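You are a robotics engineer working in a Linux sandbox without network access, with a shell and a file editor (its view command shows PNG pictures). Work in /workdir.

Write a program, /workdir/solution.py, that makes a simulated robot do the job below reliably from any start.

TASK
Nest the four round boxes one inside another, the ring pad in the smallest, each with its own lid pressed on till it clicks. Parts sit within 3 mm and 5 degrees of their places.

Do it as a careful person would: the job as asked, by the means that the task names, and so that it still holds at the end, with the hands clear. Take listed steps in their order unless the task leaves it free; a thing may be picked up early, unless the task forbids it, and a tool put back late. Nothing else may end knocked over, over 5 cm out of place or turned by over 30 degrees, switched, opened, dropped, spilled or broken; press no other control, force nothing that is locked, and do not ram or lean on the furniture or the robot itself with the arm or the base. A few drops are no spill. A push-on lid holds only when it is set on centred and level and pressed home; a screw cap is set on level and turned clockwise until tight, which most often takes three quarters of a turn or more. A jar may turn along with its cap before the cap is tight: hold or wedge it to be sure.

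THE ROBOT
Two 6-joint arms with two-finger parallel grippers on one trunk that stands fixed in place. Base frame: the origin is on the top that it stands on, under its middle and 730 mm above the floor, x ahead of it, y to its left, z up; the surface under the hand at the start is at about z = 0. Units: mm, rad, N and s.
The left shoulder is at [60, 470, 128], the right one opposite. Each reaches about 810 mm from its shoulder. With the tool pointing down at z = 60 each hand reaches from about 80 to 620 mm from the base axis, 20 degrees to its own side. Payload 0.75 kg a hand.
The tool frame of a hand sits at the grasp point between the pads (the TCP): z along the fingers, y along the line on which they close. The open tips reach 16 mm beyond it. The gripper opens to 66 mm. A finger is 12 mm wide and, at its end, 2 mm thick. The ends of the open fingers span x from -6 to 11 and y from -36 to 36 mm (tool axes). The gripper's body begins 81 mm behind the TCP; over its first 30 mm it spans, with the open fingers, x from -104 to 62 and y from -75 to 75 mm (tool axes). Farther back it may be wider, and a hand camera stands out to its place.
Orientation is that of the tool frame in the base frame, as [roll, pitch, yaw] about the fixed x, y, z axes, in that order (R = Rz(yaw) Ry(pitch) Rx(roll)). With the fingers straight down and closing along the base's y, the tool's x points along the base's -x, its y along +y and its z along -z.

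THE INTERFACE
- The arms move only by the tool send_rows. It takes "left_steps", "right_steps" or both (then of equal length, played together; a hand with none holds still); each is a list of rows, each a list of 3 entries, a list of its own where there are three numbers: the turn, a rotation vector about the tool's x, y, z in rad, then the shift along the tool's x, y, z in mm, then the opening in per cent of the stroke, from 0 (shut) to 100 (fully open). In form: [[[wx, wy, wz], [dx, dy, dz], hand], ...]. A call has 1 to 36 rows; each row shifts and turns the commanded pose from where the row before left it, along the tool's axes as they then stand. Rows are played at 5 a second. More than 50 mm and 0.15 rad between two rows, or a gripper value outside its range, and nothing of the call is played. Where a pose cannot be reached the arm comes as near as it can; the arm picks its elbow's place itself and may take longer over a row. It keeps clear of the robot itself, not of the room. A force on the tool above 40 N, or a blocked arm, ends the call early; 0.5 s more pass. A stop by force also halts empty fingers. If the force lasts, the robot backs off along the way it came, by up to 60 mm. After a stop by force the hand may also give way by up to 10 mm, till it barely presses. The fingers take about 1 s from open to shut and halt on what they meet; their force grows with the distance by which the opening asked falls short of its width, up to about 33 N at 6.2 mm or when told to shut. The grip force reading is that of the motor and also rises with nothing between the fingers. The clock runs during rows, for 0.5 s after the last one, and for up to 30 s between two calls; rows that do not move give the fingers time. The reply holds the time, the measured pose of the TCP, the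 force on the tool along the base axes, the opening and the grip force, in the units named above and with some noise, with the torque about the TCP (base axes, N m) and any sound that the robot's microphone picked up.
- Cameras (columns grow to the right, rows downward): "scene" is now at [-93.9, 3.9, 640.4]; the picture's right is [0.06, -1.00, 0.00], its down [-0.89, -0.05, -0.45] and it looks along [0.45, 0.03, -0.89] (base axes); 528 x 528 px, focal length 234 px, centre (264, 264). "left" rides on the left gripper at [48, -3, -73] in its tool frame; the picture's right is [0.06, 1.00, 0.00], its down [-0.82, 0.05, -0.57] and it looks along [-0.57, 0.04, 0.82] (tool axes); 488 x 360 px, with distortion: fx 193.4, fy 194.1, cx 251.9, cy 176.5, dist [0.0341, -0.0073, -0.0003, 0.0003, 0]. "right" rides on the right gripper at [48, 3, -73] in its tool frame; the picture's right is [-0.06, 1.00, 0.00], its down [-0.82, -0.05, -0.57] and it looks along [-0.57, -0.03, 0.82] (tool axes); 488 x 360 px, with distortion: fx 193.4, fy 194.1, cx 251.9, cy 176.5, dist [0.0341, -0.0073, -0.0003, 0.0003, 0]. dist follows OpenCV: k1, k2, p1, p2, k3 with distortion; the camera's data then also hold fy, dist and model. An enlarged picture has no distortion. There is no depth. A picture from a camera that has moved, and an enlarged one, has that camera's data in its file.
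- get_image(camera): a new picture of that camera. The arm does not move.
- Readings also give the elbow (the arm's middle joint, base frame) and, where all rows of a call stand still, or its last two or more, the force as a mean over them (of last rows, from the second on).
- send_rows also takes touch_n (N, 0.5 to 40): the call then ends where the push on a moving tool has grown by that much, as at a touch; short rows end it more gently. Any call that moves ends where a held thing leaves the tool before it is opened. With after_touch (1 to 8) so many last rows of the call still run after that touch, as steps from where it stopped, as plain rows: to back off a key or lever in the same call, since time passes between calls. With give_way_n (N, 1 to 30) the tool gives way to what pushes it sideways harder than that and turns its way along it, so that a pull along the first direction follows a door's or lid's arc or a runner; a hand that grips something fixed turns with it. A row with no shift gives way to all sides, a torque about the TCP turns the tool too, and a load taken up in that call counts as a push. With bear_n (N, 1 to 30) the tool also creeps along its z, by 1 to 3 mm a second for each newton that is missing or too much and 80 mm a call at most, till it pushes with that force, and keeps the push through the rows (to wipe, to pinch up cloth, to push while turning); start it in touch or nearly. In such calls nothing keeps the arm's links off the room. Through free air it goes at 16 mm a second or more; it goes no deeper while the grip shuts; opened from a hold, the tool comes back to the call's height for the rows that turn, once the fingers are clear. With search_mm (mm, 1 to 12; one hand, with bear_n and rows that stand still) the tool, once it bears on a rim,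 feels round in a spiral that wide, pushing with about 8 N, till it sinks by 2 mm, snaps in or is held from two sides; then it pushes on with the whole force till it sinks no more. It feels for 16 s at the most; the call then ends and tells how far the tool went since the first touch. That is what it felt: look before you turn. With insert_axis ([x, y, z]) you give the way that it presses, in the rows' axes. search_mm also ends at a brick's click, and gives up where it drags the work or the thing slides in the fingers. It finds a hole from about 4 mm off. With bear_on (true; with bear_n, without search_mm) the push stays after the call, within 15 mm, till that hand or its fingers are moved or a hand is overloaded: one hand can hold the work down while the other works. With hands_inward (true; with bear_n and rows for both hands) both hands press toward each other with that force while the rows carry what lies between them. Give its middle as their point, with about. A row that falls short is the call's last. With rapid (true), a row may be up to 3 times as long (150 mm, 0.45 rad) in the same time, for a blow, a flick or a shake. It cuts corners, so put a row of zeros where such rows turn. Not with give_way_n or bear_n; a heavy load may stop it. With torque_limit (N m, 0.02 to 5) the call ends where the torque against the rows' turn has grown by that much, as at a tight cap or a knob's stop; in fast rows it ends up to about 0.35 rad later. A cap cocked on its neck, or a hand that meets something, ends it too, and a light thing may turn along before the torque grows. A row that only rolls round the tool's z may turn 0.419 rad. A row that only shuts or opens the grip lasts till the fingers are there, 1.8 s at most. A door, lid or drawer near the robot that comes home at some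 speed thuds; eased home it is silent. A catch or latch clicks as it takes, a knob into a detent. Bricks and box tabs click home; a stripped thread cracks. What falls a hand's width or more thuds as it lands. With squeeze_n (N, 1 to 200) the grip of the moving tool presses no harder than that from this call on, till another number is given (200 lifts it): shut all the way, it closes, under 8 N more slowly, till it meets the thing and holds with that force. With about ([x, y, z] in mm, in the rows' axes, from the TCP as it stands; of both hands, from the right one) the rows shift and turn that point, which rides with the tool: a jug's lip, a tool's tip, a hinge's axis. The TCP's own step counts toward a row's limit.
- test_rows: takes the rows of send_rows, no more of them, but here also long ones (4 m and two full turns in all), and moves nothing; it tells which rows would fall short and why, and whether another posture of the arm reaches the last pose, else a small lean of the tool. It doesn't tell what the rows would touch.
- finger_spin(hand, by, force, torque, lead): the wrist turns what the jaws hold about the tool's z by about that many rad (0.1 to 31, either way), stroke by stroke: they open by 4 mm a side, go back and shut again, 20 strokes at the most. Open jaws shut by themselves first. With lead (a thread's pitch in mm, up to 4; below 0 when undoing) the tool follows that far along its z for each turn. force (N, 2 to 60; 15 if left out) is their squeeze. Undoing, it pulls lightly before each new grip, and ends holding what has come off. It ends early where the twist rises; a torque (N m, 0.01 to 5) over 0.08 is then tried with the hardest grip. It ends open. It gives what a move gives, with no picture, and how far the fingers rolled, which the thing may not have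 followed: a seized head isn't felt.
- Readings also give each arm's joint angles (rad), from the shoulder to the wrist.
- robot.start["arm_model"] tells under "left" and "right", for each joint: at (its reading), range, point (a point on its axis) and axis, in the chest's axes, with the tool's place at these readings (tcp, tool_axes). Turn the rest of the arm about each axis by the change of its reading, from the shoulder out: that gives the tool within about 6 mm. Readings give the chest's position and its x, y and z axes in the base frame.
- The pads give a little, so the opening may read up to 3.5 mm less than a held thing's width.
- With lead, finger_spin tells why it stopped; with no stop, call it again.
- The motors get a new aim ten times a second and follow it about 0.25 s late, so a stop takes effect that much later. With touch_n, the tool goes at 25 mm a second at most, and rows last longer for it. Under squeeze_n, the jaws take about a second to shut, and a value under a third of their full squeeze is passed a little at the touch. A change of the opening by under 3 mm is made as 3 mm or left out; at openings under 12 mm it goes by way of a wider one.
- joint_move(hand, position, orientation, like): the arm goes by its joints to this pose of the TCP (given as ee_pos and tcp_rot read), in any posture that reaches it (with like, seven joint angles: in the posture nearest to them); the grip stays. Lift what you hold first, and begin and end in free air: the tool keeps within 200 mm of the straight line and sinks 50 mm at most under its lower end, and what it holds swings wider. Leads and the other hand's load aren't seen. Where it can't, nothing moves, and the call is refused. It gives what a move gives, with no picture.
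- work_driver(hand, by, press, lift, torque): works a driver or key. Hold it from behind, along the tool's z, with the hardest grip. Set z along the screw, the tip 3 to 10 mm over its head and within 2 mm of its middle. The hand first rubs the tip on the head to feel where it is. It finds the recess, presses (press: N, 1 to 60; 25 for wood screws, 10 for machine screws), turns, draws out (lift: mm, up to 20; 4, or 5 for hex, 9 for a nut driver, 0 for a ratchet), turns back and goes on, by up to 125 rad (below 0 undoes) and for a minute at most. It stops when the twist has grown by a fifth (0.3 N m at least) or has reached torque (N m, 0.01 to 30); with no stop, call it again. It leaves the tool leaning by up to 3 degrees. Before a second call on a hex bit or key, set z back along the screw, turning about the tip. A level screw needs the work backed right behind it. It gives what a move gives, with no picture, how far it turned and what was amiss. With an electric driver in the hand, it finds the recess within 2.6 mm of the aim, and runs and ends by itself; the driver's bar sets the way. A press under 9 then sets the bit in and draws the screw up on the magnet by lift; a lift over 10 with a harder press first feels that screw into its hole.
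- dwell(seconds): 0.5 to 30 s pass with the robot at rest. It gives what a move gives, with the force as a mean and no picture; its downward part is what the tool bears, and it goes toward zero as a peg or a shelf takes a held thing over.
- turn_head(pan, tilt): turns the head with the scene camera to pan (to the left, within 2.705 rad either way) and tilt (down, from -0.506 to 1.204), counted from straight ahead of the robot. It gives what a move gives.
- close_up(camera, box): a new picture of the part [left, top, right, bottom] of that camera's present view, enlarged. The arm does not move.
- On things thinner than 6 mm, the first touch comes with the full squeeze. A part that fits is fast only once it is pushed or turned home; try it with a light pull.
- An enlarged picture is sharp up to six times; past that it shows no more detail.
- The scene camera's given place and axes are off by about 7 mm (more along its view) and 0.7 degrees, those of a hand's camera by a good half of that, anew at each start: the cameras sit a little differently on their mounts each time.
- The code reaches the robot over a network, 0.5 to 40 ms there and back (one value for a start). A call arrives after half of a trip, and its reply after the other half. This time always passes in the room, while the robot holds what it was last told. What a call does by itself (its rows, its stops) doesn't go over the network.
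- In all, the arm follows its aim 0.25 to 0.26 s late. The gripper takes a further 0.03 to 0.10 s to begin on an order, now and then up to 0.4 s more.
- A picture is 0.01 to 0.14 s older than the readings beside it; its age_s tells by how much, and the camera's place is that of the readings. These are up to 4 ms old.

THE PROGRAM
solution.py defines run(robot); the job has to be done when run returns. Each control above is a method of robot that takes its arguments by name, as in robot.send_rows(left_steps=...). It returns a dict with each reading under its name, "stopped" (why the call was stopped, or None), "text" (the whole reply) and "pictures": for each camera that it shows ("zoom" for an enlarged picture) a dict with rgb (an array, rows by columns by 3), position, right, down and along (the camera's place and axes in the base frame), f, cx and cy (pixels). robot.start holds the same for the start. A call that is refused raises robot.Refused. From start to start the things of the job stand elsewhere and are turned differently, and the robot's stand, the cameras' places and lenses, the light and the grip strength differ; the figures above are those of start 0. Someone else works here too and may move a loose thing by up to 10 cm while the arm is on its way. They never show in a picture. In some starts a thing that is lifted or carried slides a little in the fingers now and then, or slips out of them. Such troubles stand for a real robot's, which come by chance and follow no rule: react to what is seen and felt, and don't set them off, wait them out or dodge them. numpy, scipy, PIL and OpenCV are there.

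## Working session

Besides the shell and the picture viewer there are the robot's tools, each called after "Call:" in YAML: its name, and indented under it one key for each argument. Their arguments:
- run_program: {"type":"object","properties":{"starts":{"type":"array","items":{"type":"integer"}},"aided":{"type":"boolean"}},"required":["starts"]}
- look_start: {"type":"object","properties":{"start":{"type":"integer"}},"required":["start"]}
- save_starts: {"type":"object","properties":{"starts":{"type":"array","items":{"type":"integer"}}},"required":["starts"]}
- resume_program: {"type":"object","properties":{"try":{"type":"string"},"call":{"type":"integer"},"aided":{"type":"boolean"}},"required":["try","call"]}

Start 0 reads:
time: 0.0
left_ee_pos: [349.7, 229.9, 249.0]
left_tcp_rot: [3.135, -0.007, 3.138]
left_ft_force: [0.1, -0.4, 0.0]
left_moment: [-0.02, -0.04, -0.01]
left_finger_gap: 66.0
left_grasp_force: 0.1
left_joint angles: [0.693, 0.066, 0.0, 1.419, 0.0, 1.667, 0.689]
left_elbow: [120.9, 419.1, 422.9]
right_ee_pos: [347.9, -67.7, 246.0]
right_tcp_rot: [-3.129, -0.009, 3.142]
right_ft_force: [1.8, 2.4, 1.4]
right_moment: [-0.02, 0.02, 0.01]
right_finger_gap: 66.0
right_grasp_force: 0.1
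right_joint angles: [0.949, 0.585, 0.0, 0.644, 0.002, 1.929, 0.948]
right_elbow: [185.0, -295.0, 344.9]
chest position: [0.1, 0.1, 127.9]
chest axes: [[1.0, -0.0002, 0.0], [0.0002, 1.0, 0.0], [0.0, 0.0, 1.0]]
head pan, tilt: [0.059, 1.107]
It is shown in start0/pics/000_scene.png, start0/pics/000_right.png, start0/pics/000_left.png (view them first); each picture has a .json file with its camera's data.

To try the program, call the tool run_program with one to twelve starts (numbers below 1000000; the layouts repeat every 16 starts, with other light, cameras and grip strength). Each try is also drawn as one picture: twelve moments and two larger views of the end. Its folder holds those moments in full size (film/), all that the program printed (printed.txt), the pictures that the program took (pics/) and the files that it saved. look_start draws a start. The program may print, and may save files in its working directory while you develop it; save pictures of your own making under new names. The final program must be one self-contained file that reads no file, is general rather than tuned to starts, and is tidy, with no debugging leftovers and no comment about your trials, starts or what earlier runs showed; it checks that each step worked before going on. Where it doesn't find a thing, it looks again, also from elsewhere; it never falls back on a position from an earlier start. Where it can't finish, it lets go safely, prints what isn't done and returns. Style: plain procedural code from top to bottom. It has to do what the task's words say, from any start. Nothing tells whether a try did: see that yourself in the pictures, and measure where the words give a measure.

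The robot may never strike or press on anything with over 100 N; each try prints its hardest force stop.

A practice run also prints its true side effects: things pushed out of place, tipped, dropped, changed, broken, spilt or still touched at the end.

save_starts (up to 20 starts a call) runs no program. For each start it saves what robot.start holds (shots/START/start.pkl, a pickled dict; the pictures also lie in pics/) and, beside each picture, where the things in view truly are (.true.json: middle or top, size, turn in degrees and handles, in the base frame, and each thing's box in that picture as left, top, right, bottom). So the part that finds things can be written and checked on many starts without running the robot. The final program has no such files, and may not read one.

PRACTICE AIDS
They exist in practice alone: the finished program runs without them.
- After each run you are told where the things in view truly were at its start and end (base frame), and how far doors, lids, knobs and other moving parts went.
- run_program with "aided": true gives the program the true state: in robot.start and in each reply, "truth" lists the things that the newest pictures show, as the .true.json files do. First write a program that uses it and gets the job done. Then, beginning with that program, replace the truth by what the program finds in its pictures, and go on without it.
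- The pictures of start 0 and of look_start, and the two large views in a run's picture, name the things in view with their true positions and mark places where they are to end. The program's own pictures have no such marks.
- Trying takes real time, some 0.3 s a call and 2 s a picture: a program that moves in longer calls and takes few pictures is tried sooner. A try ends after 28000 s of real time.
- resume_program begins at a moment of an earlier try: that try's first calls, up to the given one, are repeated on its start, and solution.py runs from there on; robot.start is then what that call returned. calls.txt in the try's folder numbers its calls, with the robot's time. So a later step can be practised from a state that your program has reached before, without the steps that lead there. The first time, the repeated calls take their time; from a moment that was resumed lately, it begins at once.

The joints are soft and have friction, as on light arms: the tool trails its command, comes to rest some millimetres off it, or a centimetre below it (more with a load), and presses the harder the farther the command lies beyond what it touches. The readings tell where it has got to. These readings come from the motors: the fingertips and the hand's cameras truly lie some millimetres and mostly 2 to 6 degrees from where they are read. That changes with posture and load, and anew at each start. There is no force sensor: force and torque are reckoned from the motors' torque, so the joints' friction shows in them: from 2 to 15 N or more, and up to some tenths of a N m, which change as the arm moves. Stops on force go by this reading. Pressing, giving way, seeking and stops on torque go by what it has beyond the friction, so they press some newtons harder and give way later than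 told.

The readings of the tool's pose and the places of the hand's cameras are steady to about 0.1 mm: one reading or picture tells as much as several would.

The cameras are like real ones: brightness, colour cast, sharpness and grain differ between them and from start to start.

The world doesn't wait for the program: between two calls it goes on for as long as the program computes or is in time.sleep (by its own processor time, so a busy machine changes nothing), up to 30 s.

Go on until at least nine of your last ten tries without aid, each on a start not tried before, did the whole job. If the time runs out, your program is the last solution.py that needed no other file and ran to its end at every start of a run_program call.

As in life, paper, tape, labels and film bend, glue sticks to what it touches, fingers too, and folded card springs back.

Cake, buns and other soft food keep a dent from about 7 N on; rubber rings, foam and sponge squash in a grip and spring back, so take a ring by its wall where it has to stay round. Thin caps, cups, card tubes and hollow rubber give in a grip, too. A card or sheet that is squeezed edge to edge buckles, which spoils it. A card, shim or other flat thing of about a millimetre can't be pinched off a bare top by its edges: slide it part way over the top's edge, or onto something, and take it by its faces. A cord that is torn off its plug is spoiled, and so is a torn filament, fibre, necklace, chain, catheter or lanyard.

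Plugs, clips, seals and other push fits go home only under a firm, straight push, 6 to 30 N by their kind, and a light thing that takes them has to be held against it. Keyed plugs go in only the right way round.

```bash
cd /workdir; ls -laR . | head -50; cat start0/pics/*.json; python3 -V; nproc; free -g; pip list 2>/dev/null
```

```text
.:
total 16
drwxr-xr-x  4 agent agent 4096 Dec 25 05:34 .
drwxr-xr-x 22 root  root  4096 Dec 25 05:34 ..
drwxr-xr-x  2 agent agent 4096 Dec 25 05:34 pics
drwxr-xr-x  3 agent agent 4096 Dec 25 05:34 start0

./pics:
total 8
drwxr-xr-x 2 agent agent 4096 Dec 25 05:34 .
drwxr-xr-x 4 agent agent 4096 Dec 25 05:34 ..

./start0:
total 12
drwxr-xr-x 3 agent agent 4096 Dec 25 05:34 .
drwxr-xr-x 4 agent agent 4096 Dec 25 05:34 ..
drwxr-xr-x 2 agent agent 4096 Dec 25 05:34 pics

./start0/pics:
total 892
drwxr-xr-x 2 agent agent   4096 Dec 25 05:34 .
drwxr-xr-x 3 agent agent   4096 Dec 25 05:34 ..
-rw-r--r-- 1 agent agent    272 Jan  1  1970 000_left.json
-rw-r--r-- 1 agent agent 273722 Jan  1  1970 000_left.png
-rw-r--r-- 1 agent agent    276 Jan  1  1970 000_right.json
-rw-r--r-- 1 agent agent 224266 Jan  1  1970 000_right.png
-rw-r--r-- 1 agent agent    193 Jan  1  1970 000_scene.json
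-rw-r--r-- 1 agent agent 392528 Jan  1  1970 000_scene.png
{"position": [302.9, 227.3, 321.8], "right": [-0.057, 0.9983, 0.0079], "down": [0.8207, 0.0423, 0.5697], "along": [0.5684, 0.039, -0.8218], "f": 193.4, "cx": 251.9, "cy": 176.5, "fy": 194.1, "dist": [0.0341, -0.0073, -0.0003, 0.0003, 0], "model": "radial", "age_s": 0.043}{"position": [300.1, -64.3, 318.3], "right": [0.0595, 0.9982, -0.0133], "down": [0.8215, -0.0413, 0.5687], "along": [0.5671, -0.0447, -0.8224], "f": 193.4, "cx": 251.9, "cy": 176.5, "fy": 194.1, "dist": [0.0341, -0.0073, -0.0003, 0.0003, 0], "model": "radial", "age_s": 0.047}{"position": [-93.9, 3.9, 640.4], "right": [0.0595, -0.9982, 0.0], "down": [-0.8928, -0.0532, -0.4473], "along": [0.4465, 0.0266, -0.8944], "f": 233.5, "cx": 264.0, "cy": 264.0, "age_s": 0.036}Python 3.13.15
2
               total        used        free      shared  buff/cache   available
Mem:               3           0           3           0           0           3
Swap:              0           0           0
```

View /workdir/start0/pics/000_scene.png

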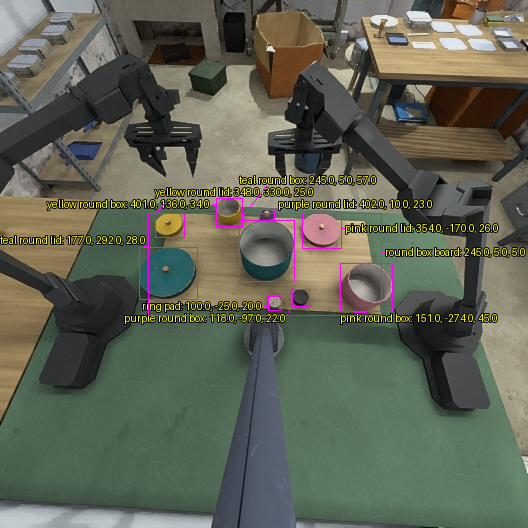

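View /workdir/start0/pics/000_right.png

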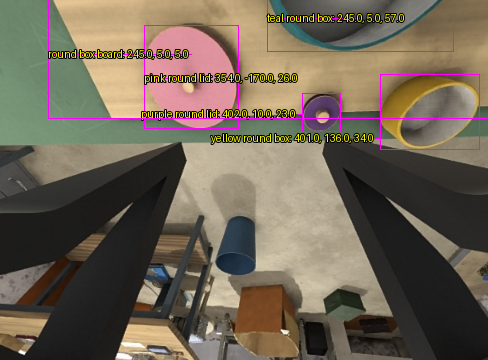

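View /workdir/start0/pics/000_left.png

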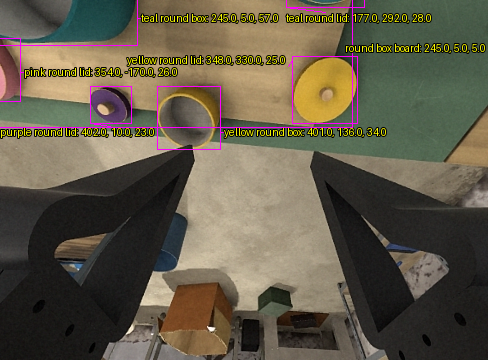

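Call:
save_starts:
  starts: [0,1,2,3,4,5,6,7,8,9,10,11,12,13,14,15]

```text
shots/0: start.pkl, pics/000_scene.true.json, pics/000_right.true.json, pics/000_left.true.json
shots/1: start.pkl, pics/000_scene.true.json, pics/000_right.true.json, pics/000_left.true.json
shots/2: start.pkl, pics/000_scene.true.json, pics/000_right.true.json, pics/000_left.true.json
shots/3: start.pkl, pics/000_scene.true.json, pics/000_right.true.json, pics/000_left.true.json
shots/4: start.pkl, pics/000_scene.true.json, pics/000_right.true.json, pics/000_left.true.json
shots/5: start.pkl, pics/000_scene.true.json, pics/000_right.true.json, pics/000_left.true.json
shots/6: start.pkl, pics/000_scene.true.json, pics/000_right.true.json, pics/000_left.true.json
shots/7: start.pkl, pics/000_scene.true.json, pics/000_right.true.json, pics/000_left.true.json
shots/8: start.pkl, pics/000_scene.true.json, pics/000_right.true.json, pics/000_left.true.json
shots/9: start.pkl, pics/000_scene.true.json, pics/000_right.true.json, pics/000_left.true.json
shots/10: start.pkl, pics/000_scene.true.json, pics/000_right.true.json, pics/000_left.true.json
shots/11: start.pkl, pics/000_scene.true.json, pics/000_right.true.json, pics/000_left.true.json
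shots/12: start.pkl, pics/000_scene.true.json, pics/000_right.true.json, pics/000_left.true.json
shots/13: start.pkl, pics/000_scene.true.json, pics/000_right.true.json, pics/000_left.true.json
shots/14: start.pkl, pics/000_scene.true.json, pics/000_right.true.json, pics/000_left.true.json
shots/15: start.pkl, pics/000_scene.true.json, pics/000_right.true.json, pics/000_left.true.json
```

Call:
look_start:
  start: 1

```text
time: 0.0
left_ee_pos: [361.7, 267.7, 249.4]
left_tcp_rot: [3.134, -0.009, 3.14]
left_ft_force: [1.2, 0.1, -1.0]
left_moment: [-0.08, -0.07, -0.02]
left_finger_gap: 65.9
left_grasp_force: 0.0
left_joint angles: [0.592, 0.023, 0.0, 1.473, 0.0, 1.656, 0.59]
left_elbow: [114.9, 433.0, 427.1]
right_ee_pos: [346.3, -74.4, 246.2]
right_tcp_rot: [-3.129, -0.01, -3.14]
right_ft_force: [1.1, 1.3, 1.0]
right_moment: [-0.06, 0.02, 0.0]
right_finger_gap: 65.9
right_grasp_force: 0.0
right_joint angles: [0.944, 0.543, 0.0, 0.716, 0.002, 1.899, 0.941]
right_elbow: [181.1, -303.0, 354.0]
chest position: [-0.1, 0.2, 128.1]
chest axes: [[1.0, -0.0002, 0.0], [0.0002, 1.0, 0.0], [0.0, 0.0, 1.0]]
head pan, tilt: [-0.002, 1.143]
pictures: runs/002_start1/pics/000_scene.png, runs/002_start1/pics/000_right.png, runs/002_start1/pics/000_left.png
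```

```bash
cd /workdir; cat shots/0/pics/000_scene.true.json; echo; python3 -c "
import pickle,pprint,numpy as np
np.set_printoptions(threshold=20)
d=pickle.load(open('shots/0/start.pkl','rb'))
pprint.pprint(d,width=160)
"; python3 -c "
import numpy,scipy,cv2,PIL
print(numpy.__version__,scipy.__version__,cv2.__version__,PIL.__version__)
try:
  import matplotlib; print('mpl')
except Exception as e: print(e)"
```

```text
{"time_s": 0.0, "things": [{"name": "pink round box", "centre": [151.0, -274.0, 45.0], "size": [116.0, 116.0, 72.0], "yaw": 16.0, "tilt": 0, "foot_top_z": [9.0, 81.0], "box": [340, 263, 392, 311]}, {"name": "yellow round box", "centre": [401.0, 136.0, 34.0], "size": [80.0, 80.0, 49.0], "yaw": -106.0, "tilt": 0, "foot_top_z": [9.0, 58.0], "box": [216, 198, 242, 226]}, {"name": "purple round box", "centre": [118.0, -97.0, 22.0], "size": [44.0, 43.0, 26.0], "yaw": 144.0, "tilt": 0, "foot_top_z": [9.0, 35.0], "box": [292, 289, 309, 306]}, {"name": "ring pad", "centre": [100.0, -25.0, 20.0], "size": [35.0, 35.0, 21.0], "yaw": -48.0, "tilt": 0, "foot_top_z": [9.0, 30.0], "box": [268, 296, 281, 310]}, {"name": "teal round lid", "centre": [177.0, 292.0, 28.0], "size": [159.0, 159.0, 37.0], "yaw": -169.0, "tilt": 0, "foot_top_z": [9.0, 46.0], "box": [139, 247, 197, 299]}, {"name": "pink round lid", "centre": [354.0, -170.0, 26.0], "size": [123.0, 123.0, 34.0], "yaw": 98.0, "tilt": 0, "foot_top_z": [9.0, 43.0], "box": [302, 213, 341, 248]}, {"name": "yellow round lid", "centre": [348.0, 330.0, 25.0], "size": [87.0, 87.0, 31.0], "yaw": 98.0, "tilt": 0, "foot_top_z": [9.0, 40.0], "box": [155, 213, 184, 237]}, {"name": "purple round lid", "centre": [402.0, 10.0, 23.0], "size": [51.0, 49.0, 28.0], "yaw": -98.0, "tilt": 0, "foot_top_z": [9.0, 37.0], "box": [259, 209,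 274, 221]}, {"name": "teal round box", "centre": [245.0, 5.0, 57.0], "size": [152.0, 152.0, 95.0], "yaw": -90.0, "tilt": 0, "foot_top_z": [9.0, 104.0], "box": [239, 220, 294, 281]}, {"name": "round box board", "centre": [245.0, 5.0, 5.0], "size": [660.0, 320.0, 9.0], "yaw": 90.0, "tilt": 0, "foot_top_z": [0.0, 9.0], "box": [148, 213, 381, 315]}]}
{'arm_model': {'left': {'at': [0.69237, 0.06685, 0.0, 1.41948, -0.00035, 1.66644, 0.68923],
                        'axis': [[0.0, 0.0, -1.0],
                                 [0.6384, 0.7697, 0.0],
                                 [0.0, 0.0, 0.0],
                                 [0.6384, 0.7697, 0.0],
                                 [-0.7669, 0.6361, -0.0844],
                                 [0.6384, 0.7697, 0.0003],
                                 [0.0084, -0.0074, 0.9999]],
                        'point': [[60.0, 470.0, -48.0],
                                  [60.0, 470.0, 0.0],
                                  [60.0, 470.0, 0.0],
                                  [121.2, 419.3, 295.4],
                                  [274.5, 292.0, 312.3],
                                  [351.2, 228.4, 320.7],
                                  [350.4, 229.2, 216.0]],
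                        'range': [[-3.05433, 3.05433],
                                  [-1.81514, 1.22173],
                                  [0.0, 0.0],
                                  [0.03491, 3.10669],
                                  [-3.05433, 3.05433],
                                  [-1.8326, 2.19911],
                                  [-3.05433, 3.05433]],
                        'slides': [False, False, False, False, False, False, False],
                        'tcp': [349.6, 229.9, 121.0],
                        'tool_axes': [[-1.0, 0.0024, 0.0076], [0.0025, 1.0, 0.0073], [-0.0076, 0.0074, -0.9999]]},
               'right': {'at': [0.94894, 0.58451, 0.0, 0.64455, 0.00087, 1.92894, 0.94771],
                         'axis': [[0.0, 0.0, 1.0],
                                  [-0.8128, 0.5826, 0.0],
                                  [0.0, 0.0, 0.0],
                                  [-0.8128, 0.5826, 0.0],
                                  [0.5489, 0.7657, 0.3352],
                                  [-0.8129, 0.5824, 0.0009],
                                  [-0.0102, -0.0128, -0.9999]],
                         'point': [[60.0, -470.0, -48.0],
                                   [60.0, -470.0, 0.0],
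                                   [60.0, -470.0, 0.0],
                                   [185.4, -295.1, 217.4],
                                   [295.2, -142.0, 284.4],
                                   [350.0, -65.4, 317.9],
                                   [349.0, -66.7, 213.2]],
                         'range': [[-3.05433, 3.05433],
                                   [-1.81514, 1.22173],
                                   [0.0, 0.0],
                                   [0.03491, 3.10669],
                                   [-3.05433, 3.05433],
                                   [-1.8326, 2.19911],
                                   [-3.05433, 3.05433]],
                         'slides': [False, False, False, False, False, False, False],
                         'tcp': [348.1, -67.9, 118.2],
                         'tool_axes': [[-1.0, -0.0006, 0.0095], [-0.0007, 0.9999, -0.0128], [-0.0095, -0.0128, -0.9999]]}},
 'chest axes': [[1.0, -0.0002, 0.0], [0.0002, 1.0, 0.0], [0.0, 0.0, 1.0]],
 'chest position': [0.1, 0.1, 127.9],
 'head pan, tilt': [0.059, 1.107],
 'left_ee_pos': [349.7, 229.9, 249.0],
 'left_elbow': [120.9, 419.1, 422.9],
 'left_finger_gap': 66.0,
 'left_ft_force': [0.1, -0.4, 0.0],
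 'left_grasp_force': 0.1,
 'left_joint angles': [0.693, 0.066, 0.0, 1.419, 0.0, 1.667, 0.689],
 'left_moment': [-0.02, -0.04, -0.01],
 'left_tcp_rot': [3.135, -0.007, 3.138],
 'pictures': {'left': {'age_s': 0.043,
                       'along': array([ 0.5684,  0.039 , -0.8218]),
                       'cx': 251.9,
                       'cy': 176.5,
                       'dist': array([ 0.0341, -0.0073, -0.0003,  0.0003,  0.    ]),
                       'down': array([0.8207, 0.0423, 0.5697]),
                       'f': 193.4,
                       'fy': 194.1,
                       'model': 'radial',
                       'position': array([302.9, 227.3, 321.8]),
                       'rgb': array([[[84, 84, 77],
        [82, 78, 74],
        [79, 79, 73],
        ...,
        [77, 94, 72],
        [76, 94, 74],
        [76, 96, 76]],

       [[84, 85, 76],
        [84, 82, 73],
        [83, 82, 75],
        ...,
        [73, 91, 72],
        [73, 92, 73],
        [75, 96, 74]],

       [[86, 87, 79],
        [89, 88, 81],
        [85, 83, 78],
        ...,
        [74, 94, 74],
        [71, 91, 72],
        [73, 93, 73]],

       ...,

       [[22, 19, 19],
        [24, 23, 22],
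        [26, 25, 21],
        ...,
        [30, 31, 29],
        [28, 25, 24],
        [29, 25, 26]],

       [[20, 19, 16],
        [23, 22, 19],
        [23, 21, 19],
        ...,
        [32, 31, 30],
        [32, 31, 28],
        [34, 33, 31]],

       [[22, 22, 19],
        [19, 18, 15],
        [24, 22, 21],
        ...,
        [31, 30, 27],
        [33, 37, 30],
        [30, 35, 29]]], shape=(360, 488, 3), dtype=uint8),
                       'right': array([-0.057 ,  0.9983,  0.0079])},
              'right': {'age_s': 0.047,
                        'along': array([ 0.5671, -0.0447, -0.8224]),
                        'cx': 251.9,
                        'cy': 176.5,
                        'dist': array([ 0.0341, -0.0073, -0.0003,  0.0003,  0.    ]),
                        'down': array([ 0.8215, -0.0413,  0.5687]),
                        'f': 193.4,
                        'fy': 194.1,
                        'model': 'radial',
                        'position': array([300.1, -64.3, 318.3]),
                        'rgb': array([[[109, 135, 108],
        [108, 134, 107],
        [107, 133, 106],
        ...,
        [131, 112,  82],
        [129, 111,  80],
        [131, 112,  81]],

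       [[108, 134, 107],
        [107, 133, 106],
        [107, 133, 106],
        ...,
        [130, 110,  81],
        [131, 112,  82],
        [132, 112,  82]],

       [[107, 133, 107],
        [107, 133, 107],
        [107, 133, 106],
        ...,
        [130, 110,  80],
        [129, 109,  80],
        [129, 110,  80]],

       ...,

       [[ 27,  27,  26],
        [ 27,  27,  26],
        [ 27,  26,  25],
        ...,
        [ 20,  19,  20],
        [ 24,  24,  24],
        [ 36,  35,  35]],

       [[ 26,  26,  25],
        [ 27,  26,  25],
        [ 27,  26,  25],
        ...,
        [ 35,  35,  35],
        [ 40,  40,  40],
        [ 46,  45,  45]],

       [[ 25,  25,  24],
        [ 26,  25,  25],
        [ 27,  26,  25],
        ...,
        [ 45,  45,  45],
        [ 46,  46,  46],
        [ 46,  45,  45]]], shape=(360, 488, 3), dtype=uint8),
                        'right': array([ 0.0595,  0.9982, -0.0133])},
              'scene': {'age_s': 0.036,
                        'along': array([ 0.4465,  0.0266, -0.8944]),
                        'cx': 264.0,
                        'cy': 264.0,
                        'down': array([-0.8928, -0.0532, -0.4473]),
                        'f': 233.5,
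                        'position': array([-93.9,   3.9, 640.4]),
                        'rgb': array([[[176, 183, 187],
        [172, 177, 182],
        [165, 170, 174],
        ...,
        [131, 124, 118],
        [135, 128, 121],
        [136, 129, 122]],

       [[165, 171, 175],
        [164, 170, 175],
        [165, 170, 174],
        ...,
        [133, 126, 120],
        [134, 128, 121],
        [133, 126, 120]],

       [[166, 170, 175],
        [165, 170, 175],
        [165, 170, 175],
        ...,
        [132, 126, 119],
        [132, 126, 119],
        [131, 125, 119]],

       ...,

       [[192, 202, 205],
        [191, 200, 204],
        [192, 201, 205],
        ...,
        [ 85, 110,  90],
        [ 90, 115,  94],
        [ 88, 112,  92]],

       [[192, 200, 204],
        [191, 199, 204],
        [191, 201, 204],
        ...,
        [ 88, 113,  93],
        [ 92, 117,  97],
        [ 91, 115,  95]],

       [[193, 201, 206],
        [193, 201, 205],
        [191, 200, 205],
        ...,
        [ 87, 111,  92],
        [ 88, 113,  93],
        [ 87, 112,  92]]], shape=(528, 528, 3), dtype=uint8),
                        'right': array([ 0.0595, -0.9982,  0.    ])}},
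 'right_ee_pos': [347.9, -67.7, 246.0],
 'right_elbow': [185.0, -295.0, 344.9],
 'right_finger_gap': 66.0,
 'right_ft_force': [1.8, 2.4, 1.4],
 'right_grasp_force': 0.1,
 'right_joint angles': [0.949, 0.585, 0.0, 0.644, 0.002, 1.929, 0.948],
 'right_moment': [-0.02, 0.02, 0.01],
 'right_tcp_rot': [-3.129, -0.009, 3.142],
 'stopped': None,
 'text': 'time: 0.0\n'
         'left_ee_pos: [349.7, 229.9, 249.0]\n'
         'left_tcp_rot: [3.135, -0.007, 3.138]\n'
         'left_ft_force: [0.1, -0.4, 0.0]\n'
         'left_moment: [-0.02, -0.04, -0.01]\n'
         'left_finger_gap: 66.0\n'
         'left_grasp_force: 0.1\n'
         'left_joint angles: [0.693, 0.066, 0.0, 1.419, 0.0, 1.667, 0.689]\n'
         'left_elbow: [120.9, 419.1, 422.9]\n'
         'right_ee_pos: [347.9, -67.7, 246.0]\n'
         'right_tcp_rot: [-3.129, -0.009, 3.142]\n'
         'right_ft_force: [1.8, 2.4, 1.4]\n'
         'right_moment: [-0.02, 0.02, 0.01]\n'
         'right_finger_gap: 66.0\n'
         'right_grasp_force: 0.1\n'
         'right_joint angles: [0.949, 0.585, 0.0, 0.644, 0.002, 1.929, 0.948]\n'
         'right_elbow: [185.0, -295.0, 344.9]\n'
         'chest position: [0.1, 0.1, 127.9]\n'
         'chest axes: [[1.0, -0.0002, 0.0], [0.0002, 1.0, 0.0], [0.0, 0.0, 1.0]]\n'
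         'head pan, tilt: [0.059, 1.107]',
 'time': 0.0}
2.3.5 1.16.1 4.12.0 12.3.0
No module named 'matplotlib'
```

View /workdir/runs/002_start1/pics/000_scene.png

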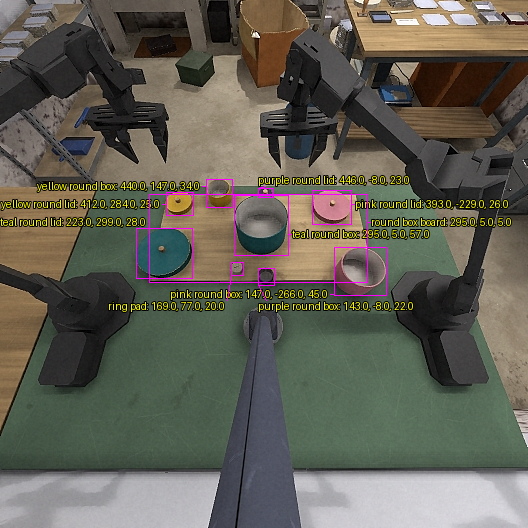

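```bash
cd /workdir; cat > tab.py <<'E'
import json,pickle,numpy as np,cv2
for s in range(16):
    t=json.load(open(f'shots/{s}/pics/000_scene.true.json'))['things']
    d=pickle.load(open(f'shots/{s}/start.pkl','rb'))
    print(s, d['left_ee_pos'],d['right_ee_pos'],d['pictures']['scene']['position'],d['pictures']['scene']['f'],d['pictures']['left']['f'],d['head pan, tilt'], d['arm_model']['left']['point'][1])
    for x in sorted(t,key=lambda x:(x['name'].split()[-1],x['size'][0])):
        print('   ',x['name'],[int(v) for v in x['centre']],[int(v) for v in x['size']],x['foot_top_z'], x['yaw'] if 'board' in x['name'] else '')
ims=[]
for s in range(16):
    d=pickle.load(open(f'shots/{s}/start.pkl','rb'))
    im=d['pictures']['scene']['rgb'][140:360,100:430]
    ims.append(cv2.resize(im,None,fx=1.5,fy=1.5,interpolation=cv2.INTER_CUBIC))
M=np.vstack([np.hstack(ims[i*4:i*4+4]) for i in range(4)])
cv2.imwrite('m.png',M[:,:,::-1])
E
python3 tab.py | head -120
```

```text
0 [349.7, 229.9, 249.0] [347.9, -67.7, 246.0] [-93.9   3.9 640.4] 233.5 193.4 [0.059, 1.107] [60.0, 470.0, 0.0]
    round box board [245, 5, 5] [660, 320, 9] [0.0, 9.0] 90.0
    purple round box [118, -97, 22] [44, 43, 26] [9.0, 35.0] 
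    yellow round box [401, 136, 34] [80, 80, 49] [9.0, 58.0] 
    pink round box [151, -274, 45] [116, 116, 72] [9.0, 81.0] 
    teal round box [245, 5, 57] [152, 152, 95] [9.0, 104.0] 
    purple round lid [402, 10, 23] [51, 49, 28] [9.0, 37.0] 
    yellow round lid [348, 330, 25] [87, 87, 31] [9.0, 40.0] 
    pink round lid [354, -170, 26] [123, 123, 34] [9.0, 43.0] 
    teal round lid [177, 292, 28] [159, 159, 37] [9.0, 46.0] 
    ring pad [100, -25, 20] [35, 35, 21] [9.0, 30.0] 
1 [361.7, 267.7, 249.4] [346.3, -74.4, 246.2] [-9.66e+01 -1.00e-01  6.38e+02] 222.6 193.4 [-0.002, 1.143] [60.0, 470.0, 0.0]
    round box board [295, 5, 5] [660, 320, 9] [0.0, 9.0] 90.0
    purple round box [143, -8, 22] [44, 43, 26] [9.0, 35.0] 
    yellow round box [440, 147, 34] [80, 80, 49] [9.0, 58.0] 
    pink round box [147, -266, 45] [116, 116, 72] [9.0, 81.0] 
    teal round box [295, 5, 57] [152, 152, 95] [9.0, 104.0] 
    purple round lid [446, -8, 23] [51, 49, 28] [9.0, 37.0] 
    yellow round lid [412, 284, 25] [87, 87, 31] [9.0, 40.0] 
    pink round lid [393, -229, 26] [123, 123, 34] [9.0, 43.0] 
    teal round lid [223, 299, 28] [159, 159, 37] [9.0, 46.0] 
    ring pad [169, 77, 20] [35, 35, 21] [9.0, 30.0] 
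2 [275.4, 92.3, 285.3] [316.7, -159.1, 248.6] [-80.8  -8.6 654.4] 245.4 193.4 [-0.108, 0.915] [60.0, 470.0, 0.0]
    round box board [345, -45, 5] [660, 320, 9] [0.0, 9.0] 90.0
    purple round box [204, -128, 22] [44, 43, 26] [9.0, 35.0] 
    yellow round box [486, 102, 34] [80, 80, 49] [9.0, 58.0] 
    pink round box [249, -391, 43] [116, 116, 72] [-2.0, 89.0] 
    teal round box [345, -45, 57] [152, 152, 95] [9.0, 104.0] 
    purple round lid [306, -182, 23] [51, 49, 28] [9.0, 37.0] 
    yellow round lid [480, 264, 23] [87, 87, 31] [-1.0, 47.0] 
    pink round lid [484, -298, 26] [123, 123, 34] [9.0, 43.0] 
    teal round lid [289, 256, 28] [159, 159, 37] [9.0, 46.0] 
    ring pad [237, 45, 20] [35, 35, 21] [9.0, 30.0] 
3 [312.1, 167.5, 248.8] [282.9, -64.8, 276.6] [-84.   -7.7 650.4] 220.6 193.4 [-0.101, 0.967] [60.0, 470.0, 0.0]
    round box board [295, 5, 5] [660, 320, 9] [0.0, 9.0] 90.0
    purple round box [196, -159, 22] [44, 43, 26] [9.0, 35.0] 
    yellow round box [459, 117, 33] [80, 80, 49] [-2.0, 69.0] 
    pink round box [136, -297, 45] [116, 116, 72] [9.0, 81.0] 
    teal round box [295, 5, 57] [152, 152, 95] [9.0, 104.0] 
    purple round lid [432, 8, 23] [51, 49, 28] [9.0, 37.0] 
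    yellow round lid [429, 346, 21] [87, 87, 31] [-2.0, 45.0] 
    pink round lid [400, -288, 26] [123, 123, 34] [9.0, 43.0] 
    teal round lid [233, 240, 28] [159, 159, 37] [9.0, 46.0] 
    ring pad [183, 91, 20] [35, 35, 21] [9.0, 30.0] 
4 [313.5, 277.9, 308.1] [281.2, -71.7, 282.7] [-91.9   1.4 642.1] 235.8 193.4 [0.021, 1.082] [60.0, 470.0, 0.0]
    round box board [295, 5, 5] [660, 320, 9] [0.0, 9.0] 90.0
    purple round box [151, -38, 22] [44, 43, 26] [9.0, 35.0] 
    yellow round box [449, 114, 34] [80, 80, 49] [9.0, 58.0] 
    pink round box [173, -255, 45] [116, 116, 72] [9.0, 81.0] 
    teal round box [295, 5, 57] [152, 152, 95] [9.0, 104.0] 
    purple round lid [366, -337, 20] [51, 49, 28] [-1.0, 42.0] 
    yellow round lid [393, 354, 22] [87, 87, 31] [-2.0, 46.0] 
    pink round lid [387, -182, 26] [123, 123, 34] [9.0, 43.0] 
    teal round lid [233, 240, 28] [159, 159, 37] [9.0, 46.0] 
    ring pad [149, 58, 20] [35, 35, 21] [9.0, 30.0] 
5 [337.8, 247.2, 271.3] [336.6, -112.1, 247.2] [-86.1   2.9 647.8] 217.4 193.4 [0.038, 1.002] [60.0, 470.0, 0.0]
    round box board [295, 5, 5] [660, 320, 9] [0.0, 9.0] 90.0
    purple round box [190, -120, 22] [44, 43, 26] [9.0, 35.0] 
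    yellow round box [390, 170, 34] [80, 80, 49] [9.0, 58.0] 
    pink round box [170, -280, 45] [116, 116, 72] [9.0, 81.0] 
    teal round box [295, 5, 57] [152, 152, 95] [9.0, 104.0] 
    purple round lid [405, -105, 23] [51, 49, 28] [9.0, 37.0] 
    yellow round lid [426, 288, 25] [87, 87, 31] [9.0, 40.0] 
    pink round lid [392, -256, 26] [123, 123, 34] [9.0, 43.0] 
    teal round lid [219, 325, 28] [159, 159, 37] [9.0, 46.0] 
    ring pad [147, -23, 20] [35, 35, 21] [9.0, 30.0] 
6 [290.5, 203.2, 292.7] [331.8, -124.1, 247.8] [-88.4   4.6 645.4] 244.3 193.4 [0.063, 1.033] [60.0, 470.0, 0.0]
    round box board [295, 5, 5] [660, 320, 9] [0.0, 9.0] 90.0
    purple round box [159, -158, 22] [44, 43, 26] [9.0, 35.0] 
    yellow round box [450, 141, 34] [80, 80, 49] [9.0, 58.0] 
    pink round box [184, -282, 45] [116, 116, 72] [9.0, 81.0] 
    teal round box [295, 5, 57] [152, 152, 95] [9.0, 104.0] 
    purple round lid [435, -95, 23] [51, 49, 28] [9.0, 37.0] 
    yellow round lid [441, 296, 25] [87, 87, 31] [8.0, 41.0] 
    pink round lid [353, -273, 26] [123, 123, 34] [9.0, 43.0] 
    teal round lid [223, 302, 28] [159, 159, 37] [9.0, 46.0] 
    ring pad [175, 23, 20] [35, 35, 21] [9.0, 30.0] 
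7 [345.5, 376.3, 314.2] [289.2, -26.6, 246.3] [-94.3   5.8 640.1] 236.0 193.4 [0.087, 1.112] [60.0, 470.0, 0.0]
    round box board [345, 55, 5] [660, 320, 9] [0.0, 9.0] 90.0
    purple round box [206, 89, 22] [44, 43, 26] [9.0, 35.0] 
    yellow round box [479, 212, 34] [80, 80, 49] [9.0, 58.0] 
    pink round box [246, -269, 45] [116, 116, 72] [9.0, 81.0] 
    teal round box [345, 55, 57] [152, 152, 95] [9.0, 104.0] 
    purple round lid [480, 79, 23] [51, 49, 28] [9.0, 37.0] 
    yellow round lid [486, 356, 23] [87, 87, 31] [0.0, 47.0] 
    pink round lid [432, -281, 25] [123, 123, 34] [-3.0, 54.0] 
    teal round lid [280, 344, 28] [159, 159, 37] [9.0, 46.0] 
    ring pad [230, -9, 20] [35, 35, 21] [9.0, 30.0] 
8 [328.7, 131.7, 248.1] [328.6, -133.0, 247.5] [-85.  -13.5 650.2] 209.4 193.4 [-0.18, 0.969] [60.0, 470.0, 0.0]
    round box board [345, -45, 5] [660, 320, 9] [0.0, 9.0] 90.0
    purple round box [219, -97, 22] [44, 43, 26] [9.0, 35.0] 
    yellow round box [460, 138, 34] [80, 80, 49] [9.0, 58.0] 
    pink round box [172, -287, 44] [116, 116, 72] [0.0, 88.0] 
    teal round box [345, -45, 57] [152, 152, 95] [9.0, 104.0] 
    purple round lid [503, -159, 23] [51, 49, 28] [9.0, 37.0] 
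    yellow round lid [467, 262, 25] [87, 87, 31] [9.0, 40.0] 
    pink round lid [334, -379, 26] [123, 123, 34] [-2.0, 53.0] 
    teal round lid [278, 210, 28] [159, 159, 37] [9.0, 46.0] 
    ring pad [230, -13, 20] [35, 35, 21] [9.0, 30.0] 
9 [305.9, 179.6, 248.6] [341.3, -95.5, 247.1] [-89.9   6.2 644.1] 252.4 193.4 [0.087, 1.052] [60.0, 470.0, 0.0]
    round box board [345, 5, 5] [660, 320, 9] [0.0, 9.0] 90.0
    purple round box [201, -93, 22] [44, 43, 26] [9.0, 35.0] 
    yellow round box [486, 155, 34] [80, 80, 49] [9.0, 58.0] 
    pink round box [204, -212, 45] [116, 116, 72] [9.0, 81.0] 
    teal round box [345, 5, 57] [152, 152, 95] [9.0, 104.0] 
    purple round lid [495, -4, 23] [51, 49, 28] [9.0, 37.0] 
    yellow round lid [493, 330, 21] [87, 87, 31] [0.0, 43.0] 
    pink round lid [448, -273, 26] [123, 123, 34] [9.0, 43.0] 
    teal round lid [270, 321, 28] [159, 159, 37] [9.0, 46.0] 
    ring pad [212, 9, 20] [35, 35, 21] [9.0, 30.0] 
10 [363.3, 337.5, 248.8] [289.9, -17.6, 246.5] [-85.6  -5.9 648.5] 200.8 193.4 [-0.079, 0.991] [60.0, 470.0, 0.0]
    round box board [295, 5, 5] [660, 320, 9] [0.0, 9.0] 90.0
    purple round box [160, 37, 22] [44, 43, 26] [9.0, 35.0] 
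    yellow round box [420, 203, 34] [80, 80, 49] [9.0, 58.0] 
    pink round box [202, -271, 45] [116, 116, 72] [9.0, 81.0] 
    teal round box [295, 5, 57] [152, 152, 95] [9.0, 104.0] 
    purple round lid [413, -57, 23] [51, 49, 28] [9.0, 37.0] 
    yellow round lid [403, 331, 25] [87, 87, 31] [9.0, 40.0] 
    pink round lid [373, -277, 26] [123, 123, 34] [9.0, 43.0] 
    teal round lid [233, 240, 28] [159, 159, 37] [9.0, 46.0] Exception ignored on flushing sys.stdout:
BrokenPipeError: [Errno 32] Broken pipe
```

View /workdir/m.png

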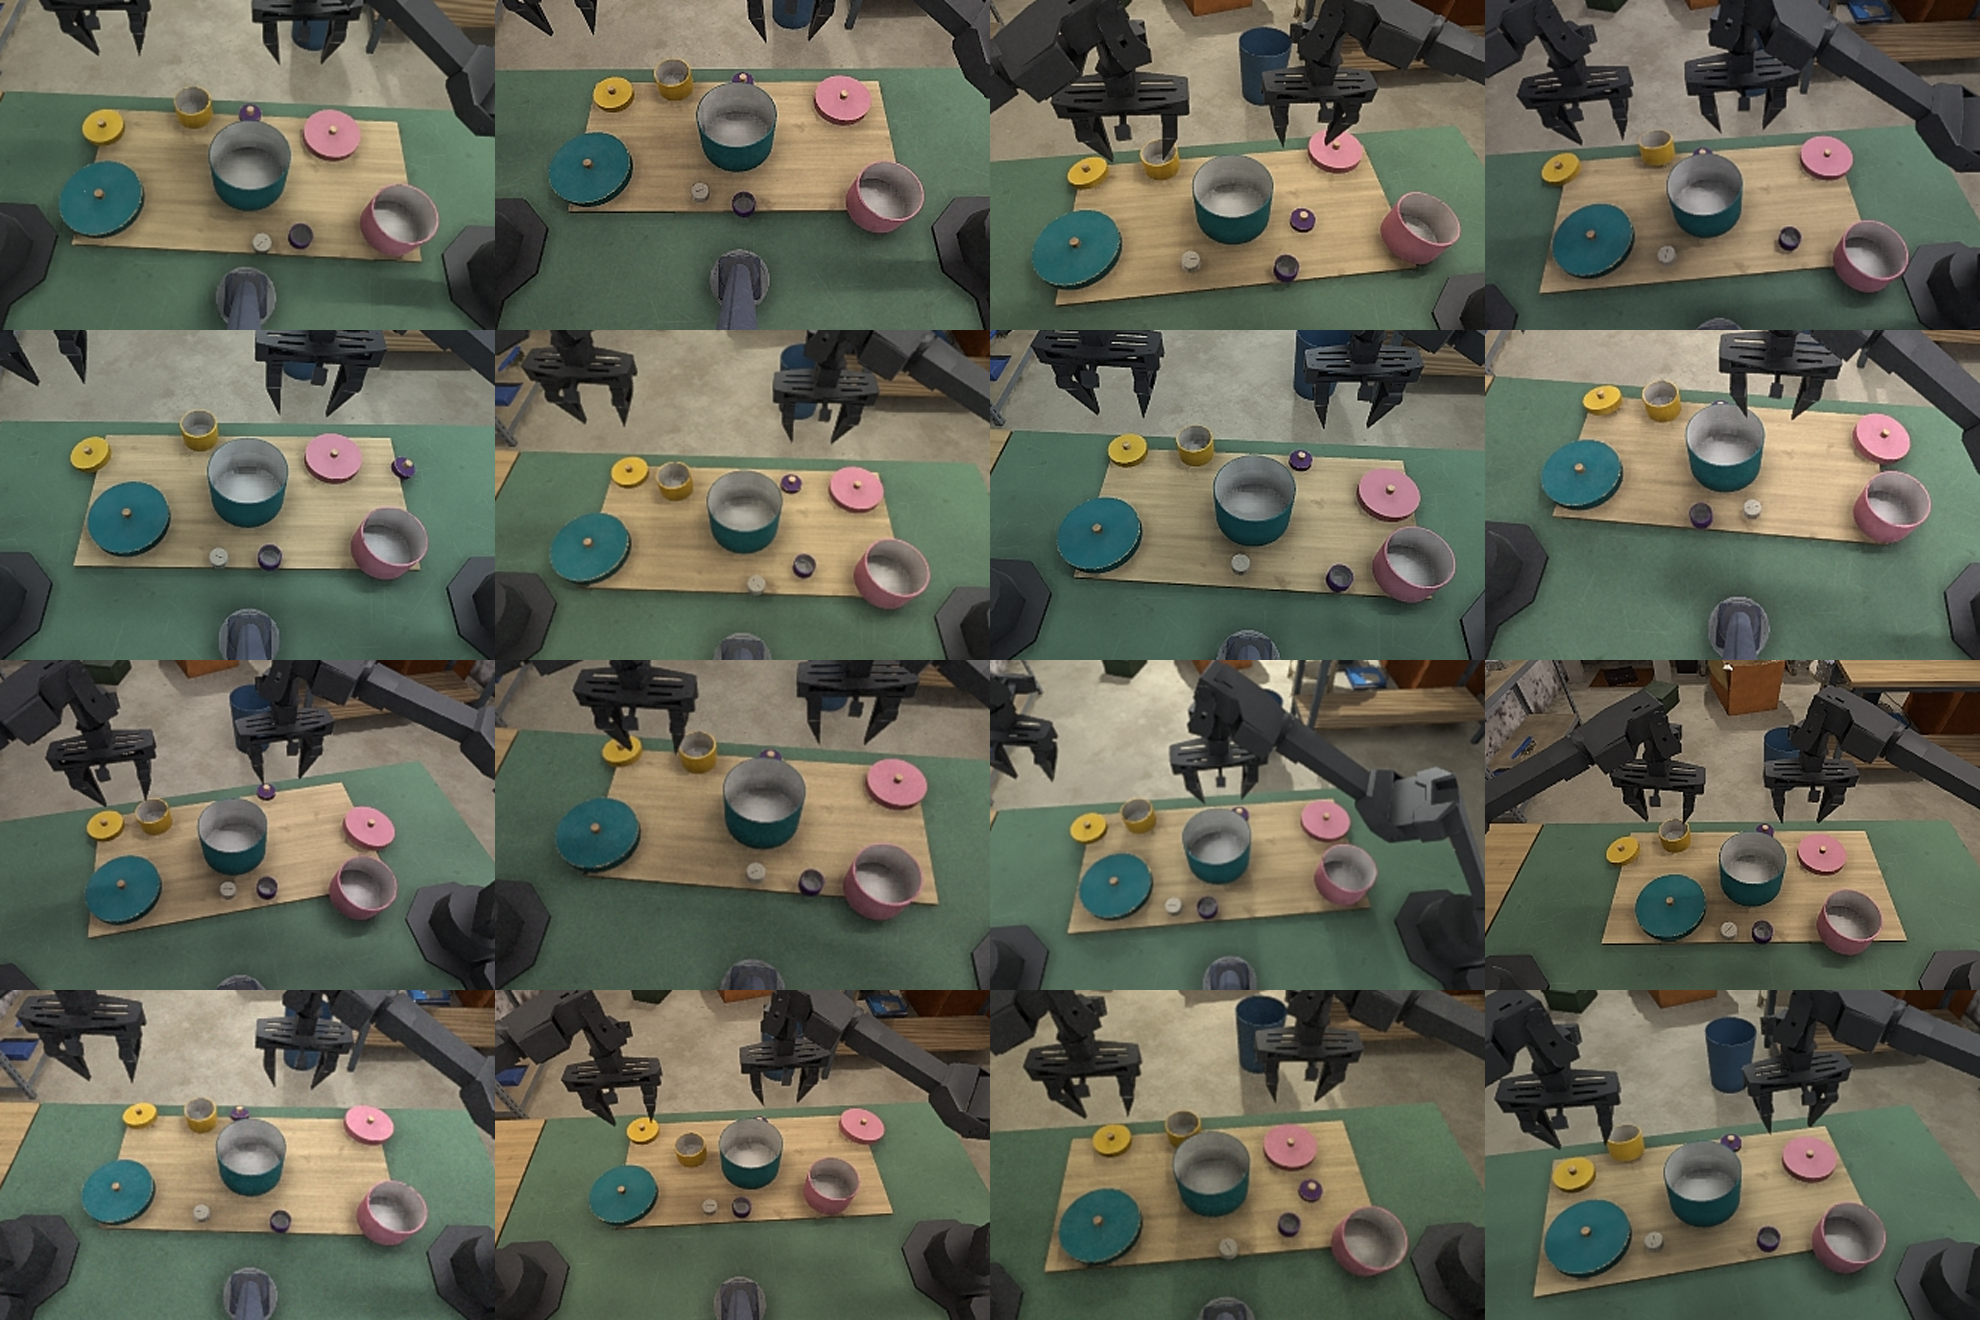

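```bash
cd /workdir; cat > tab.py <<'E'
import json,pickle,numpy as np,cv2
names=['round box board','teal round box','pink round box','yellow round box','purple round box','ring pad','purple round lid','yellow round lid','pink round lid','teal round lid']
print(names)
for s in range(16):
    t={}
    for c in ['scene','left','right']:
        for x in json.load(open(f'shots/{s}/pics/000_{c}.true.json'))['things']: t[x['name']]=x
    print(s,' '.join('%4d,%4d%s'%(t[n]['centre'][0],t[n]['centre'][1],'/%-2d'%t[n]['tilt'] if t[n]['tilt'] else '   ') if n in t else ' '*12 for n in names[1:]), set(t)-set(names))
E
python3 tab.py
cat > solution.py <<'E'
import numpy as np, pickle
def run(robot):
    print([m for m in dir(robot) if not m.startswith('_')])
    print(robot.start.get('truth'))
    T={t['name']:t for t in robot.start['truth']['things']} if isinstance(robot.start['truth'],dict) else {t['name']:t for t in robot.start['truth']}
    import json
    for n,t in T.items():
        if 'board' in n: continue
        b=t['box'] if isinstance(t['box'],list) else t['box']['scene']
        c=[(b[0]+b[2])/2,(b[1]+b[3])/2]
        r=robot.close_up(camera='scene',box=[int(c[0]-44),int(c[1]-44),int(c[0]+44),int(c[1]+44)])
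        print(n,{k:(v if k!='rgb' else v.shape) for k,v in r['pictures']['zoom'].items()})
    print(r.keys()); print(r['text'])
E
```

```text
['round box board', 'teal round box', 'pink round box', 'yellow round box', 'purple round box', 'ring pad', 'purple round lid', 'yellow round lid', 'pink round lid', 'teal round lid']
0  245,   5     151,-274     401, 136     118, -97     100, -25     402,  10     348, 330     354,-170     177, 292    set()
1  295,   5     147,-266     440, 147     143,  -8     169,  77     446,  -8     412, 284     393,-229     223, 299    set()
2  345, -45     249,-391/8   486, 102     204,-128     237,  45     306,-182     480, 264/11  484,-298     289, 256    set()
3  295,   5     136,-297     459, 117/14  196,-159     183,  91     432,   8     429, 346/8   400,-288     233, 240    set()
4  295,   5     173,-255     449, 114     151, -38     149,  58     366,-337/16  393, 354/9   387,-182     233, 240    set()
5  295,   5     170,-280     390, 170     190,-120     147, -23     405,-105     426, 288     392,-256     219, 325    set()
6  295,   5     184,-282     450, 141     159,-158     175,  23     435, -95     441, 296/1   353,-273     223, 302    set()
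7  345,  55     246,-269     479, 212     206,  89     230,  -9     480,  79     486, 356/11  432,-281/8   280, 344    set()
8  345, -45     172,-287/8   460, 138     219, -97     230, -13     503,-159     467, 262     334,-379/8   278, 210    set()
9  345,   5     204,-212     486, 155     201, -93     212,   9     495,  -4     493, 330/8   448,-273     270, 321    set()
10  295,   5     202,-271     420, 203     160,  37     170, 110     413, -57     403, 331     373,-277     233, 240    set()
11  345, -45     213,-243     471, 153     201, -62     205,  10     497, -91     432, 289/12  415,-232     268, 142    set()
12  295,   5     171,-289     438, 137     155, -62     170, 110     460,  38/21  450, 303/10  430,-297/7   220, 304    set()
13  345, -45     248,-228     384, 109     214, -15     220,  60     478, -80     471, 248     453,-368/7   268, 269    set()
14  295,   5     127,-276/8   439,  66     183,-140     145, -15     260,-201     435, 235     378,-177     217, 234    set()
15  345, -45     182,-294/9   510, 117/13  216,-152     249,  67     480,-127     445, 230     400,-295     283, 190    set()
```

Call:
run_program:
  starts: [0]
  aided: true

```text
start 0: the program crashed; ended at 0 s after 0 calls; force stops 0; side effects: none; picture: runs/003_start0/film.png
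truly, at the start (base frame, mm): pink round box middle [151.0, -274.0, 45.0], turned 16.0 degrees; yellow round box middle [401.0, 136.0, 34.0], turned -106.0 degrees; purple round box middle [118.0, -97.0, 22.0], turned 144.0 degrees; ring pad middle [100.0, -25.0, 20.0], turned -48.0 degrees; teal round lid middle [177.0, 292.0, 28.0], turned -169.0 degrees; pink round lid middle [354.0, -170.0, 26.0], turned 98.0 degrees; yellow round lid middle [348.0, 330.0, 25.0], turned 98.0 degrees; purple round lid middle [402.0, 10.0, 23.0], turned -98.0 degrees; teal round box middle [245.0, 5.0, 57.0], turned -90.0 degrees; round box board middle [245.0, 5.0, 5.0], turned 90.0 degrees
truly, at the end (base frame, mm): pink round box middle [151.0, -274.0, 45.0], turned 16.0 degrees; yellow round box middle [401.0, 136.0, 34.0], turned -106.0 degrees; purple round box middle [118.0, -97.0, 22.0], turned 144.0 degrees; ring pad middle [100.0, -25.0, 20.0], turned -48.0 degrees; teal round lid middle [177.0, 292.0, 28.0], turned -169.0 degrees; pink round lid middle [354.0, -170.0, 26.0], turned 98.0 degrees; yellow round lid middle [348.0, 330.0, 25.0], turned 98.0 degrees; purple round lid middle [402.0, 10.0, 23.0], turned -98.0 degrees; teal round box middle [245.0, 5.0, 57.0], turned -90.0 degrees; round box board middle [245.0, 5.0, 5.0], turned 90.0 degrees
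['Refused', 'start']
[{'name': 'pink round box', 'centre': [151.0, -274.0, 45.0], 'size': [116.0, 116.0, 72.0], 'yaw': 16.0, 'tilt': 0, 'foot_top_z': [9.0, 81.0]}, {'name': 'yellow round box', 'centre': [401.0, 136.0, 34.0], 'size': [80.0, 80.0, 49.0], 'yaw': -106.0, 'tilt': 0, 'foot_top_z': [9.0, 58.0]}, {'name': 'purple round box', 'centre': [118.0, -97.0, 22.0], 'size': [44.0, 43.0, 26.0], 'yaw': 144.0, 'tilt': 0, 'foot_top_z': [9.0, 35.0]}, {'name': 'ring pad', 'centre': [100.0, -25.0, 20.0], 'size': [35.0, 35.0, 21.0], 'yaw': -48.0, 'tilt': 0, 'foot_top_z': [9.0, 30.0]}, {'name': 'teal round lid', 'centre': [177.0, 292.0, 28.0], 'size': [159.0, 159.0, 37.0], 'yaw': -169.0, 'tilt': 0, 'foot_top_z': [9.0, 46.0]}, {'name': 'pink round lid', 'centre': [354.0, -170.0, 26.0], 'size': [123.0, 123.0, 34.0], 'yaw': 98.0, 'tilt': 0, 'foot_top_z': [9.0, 43.0]}, {'name': 'yellow round lid', 'centre': [348.0, 330.0, 25.0], 'size': [87.0, 87.0, 31.0], 'yaw': 98.0, 'tilt': 0, 'foot_top_z': [9.0, 40.0]}, {'name': 'purple round lid', 'centre': [402.0, 10.0, 23.0], 'size': [51.0, 49.0, 28.0], 'yaw': -98.0, 'tilt': 0, 'foot_top_z': [9.0, 37.0]}, {'name': 'teal round box', 'centre': [245.0, 5.0, 57.0], 'size': [152.0, 152.0, 95.0], 'yaw': -90.0, 'tilt': 0, 'foot_top_z': [9.0, 104.0]}, {'name': 'round box board', 'centre': [245.0, 5.0, 5.0], 'size': [660.0, 320.0, 9.0], 'yaw': 90.0, 'tilt': 0, 'foot_top_z': [0.0, 9.0]}]
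Traceback (most recent call last):
  File "solution.py", line 9, in run
    b=t['box'] if isinstance(t['box'],list) else t['box']['scene']
                             ~^^^^^^^
KeyError: 'box'
```

```bash
cd /workdir; cat > solution.py <<'E'
import numpy as np, pickle
def run(robot):
    T={t['name']:t for t in robot.start['truth']}
    p=robot.start['pictures']['scene']
    for n,t in T.items():
        if 'board' in n: continue
        d=np.array(t['centre'])-p['position']
        c=[p['cx']+p['f']*d@p['right']/(d@p['along']),p['cy']+p['f']*d@p['down']/(d@p['along'])]
        r=robot.close_up(camera='scene',box=[int(c[0]-44),int(c[1]-44),int(c[0]+44),int(c[1]+44)])
        print(n,c,{k:(v if k!='rgb' else v.shape) for k,v in r['pictures']['zoom'].items()})
    print(r.keys()); print(r['text'])
    r=robot.close_up(camera='right',box=[100,0,300,150])
    print({k:(v if k!='rgb' else v.shape) for k,v in r['pictures']['zoom'].items()})
    r=robot.close_up(camera='right',box=[280,80,360,140])
    print({k:(v if k!='rgb' else v.shape) for k,v in r['pictures']['zoom'].items()})
    r=robot.send_rows(right_steps=[[[0,0,0],[0,0,-10],100]]*3)
    print(r.keys(), r['pictures'].keys()); print(r['text'])
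    r=robot.dwell(seconds=1)
    print(r.keys(), r['pictures'].keys()); print(r['text'])
    r=robot.test_rows(right_steps=[[[0,0,0],[0,0,-10],100]]*3)
    print(r)
    r=robot.test_rows(right_steps=[[[0,0,0],[-500,0,-10],100]]*1)
    print(r)
E
```

```text
(no output)
```

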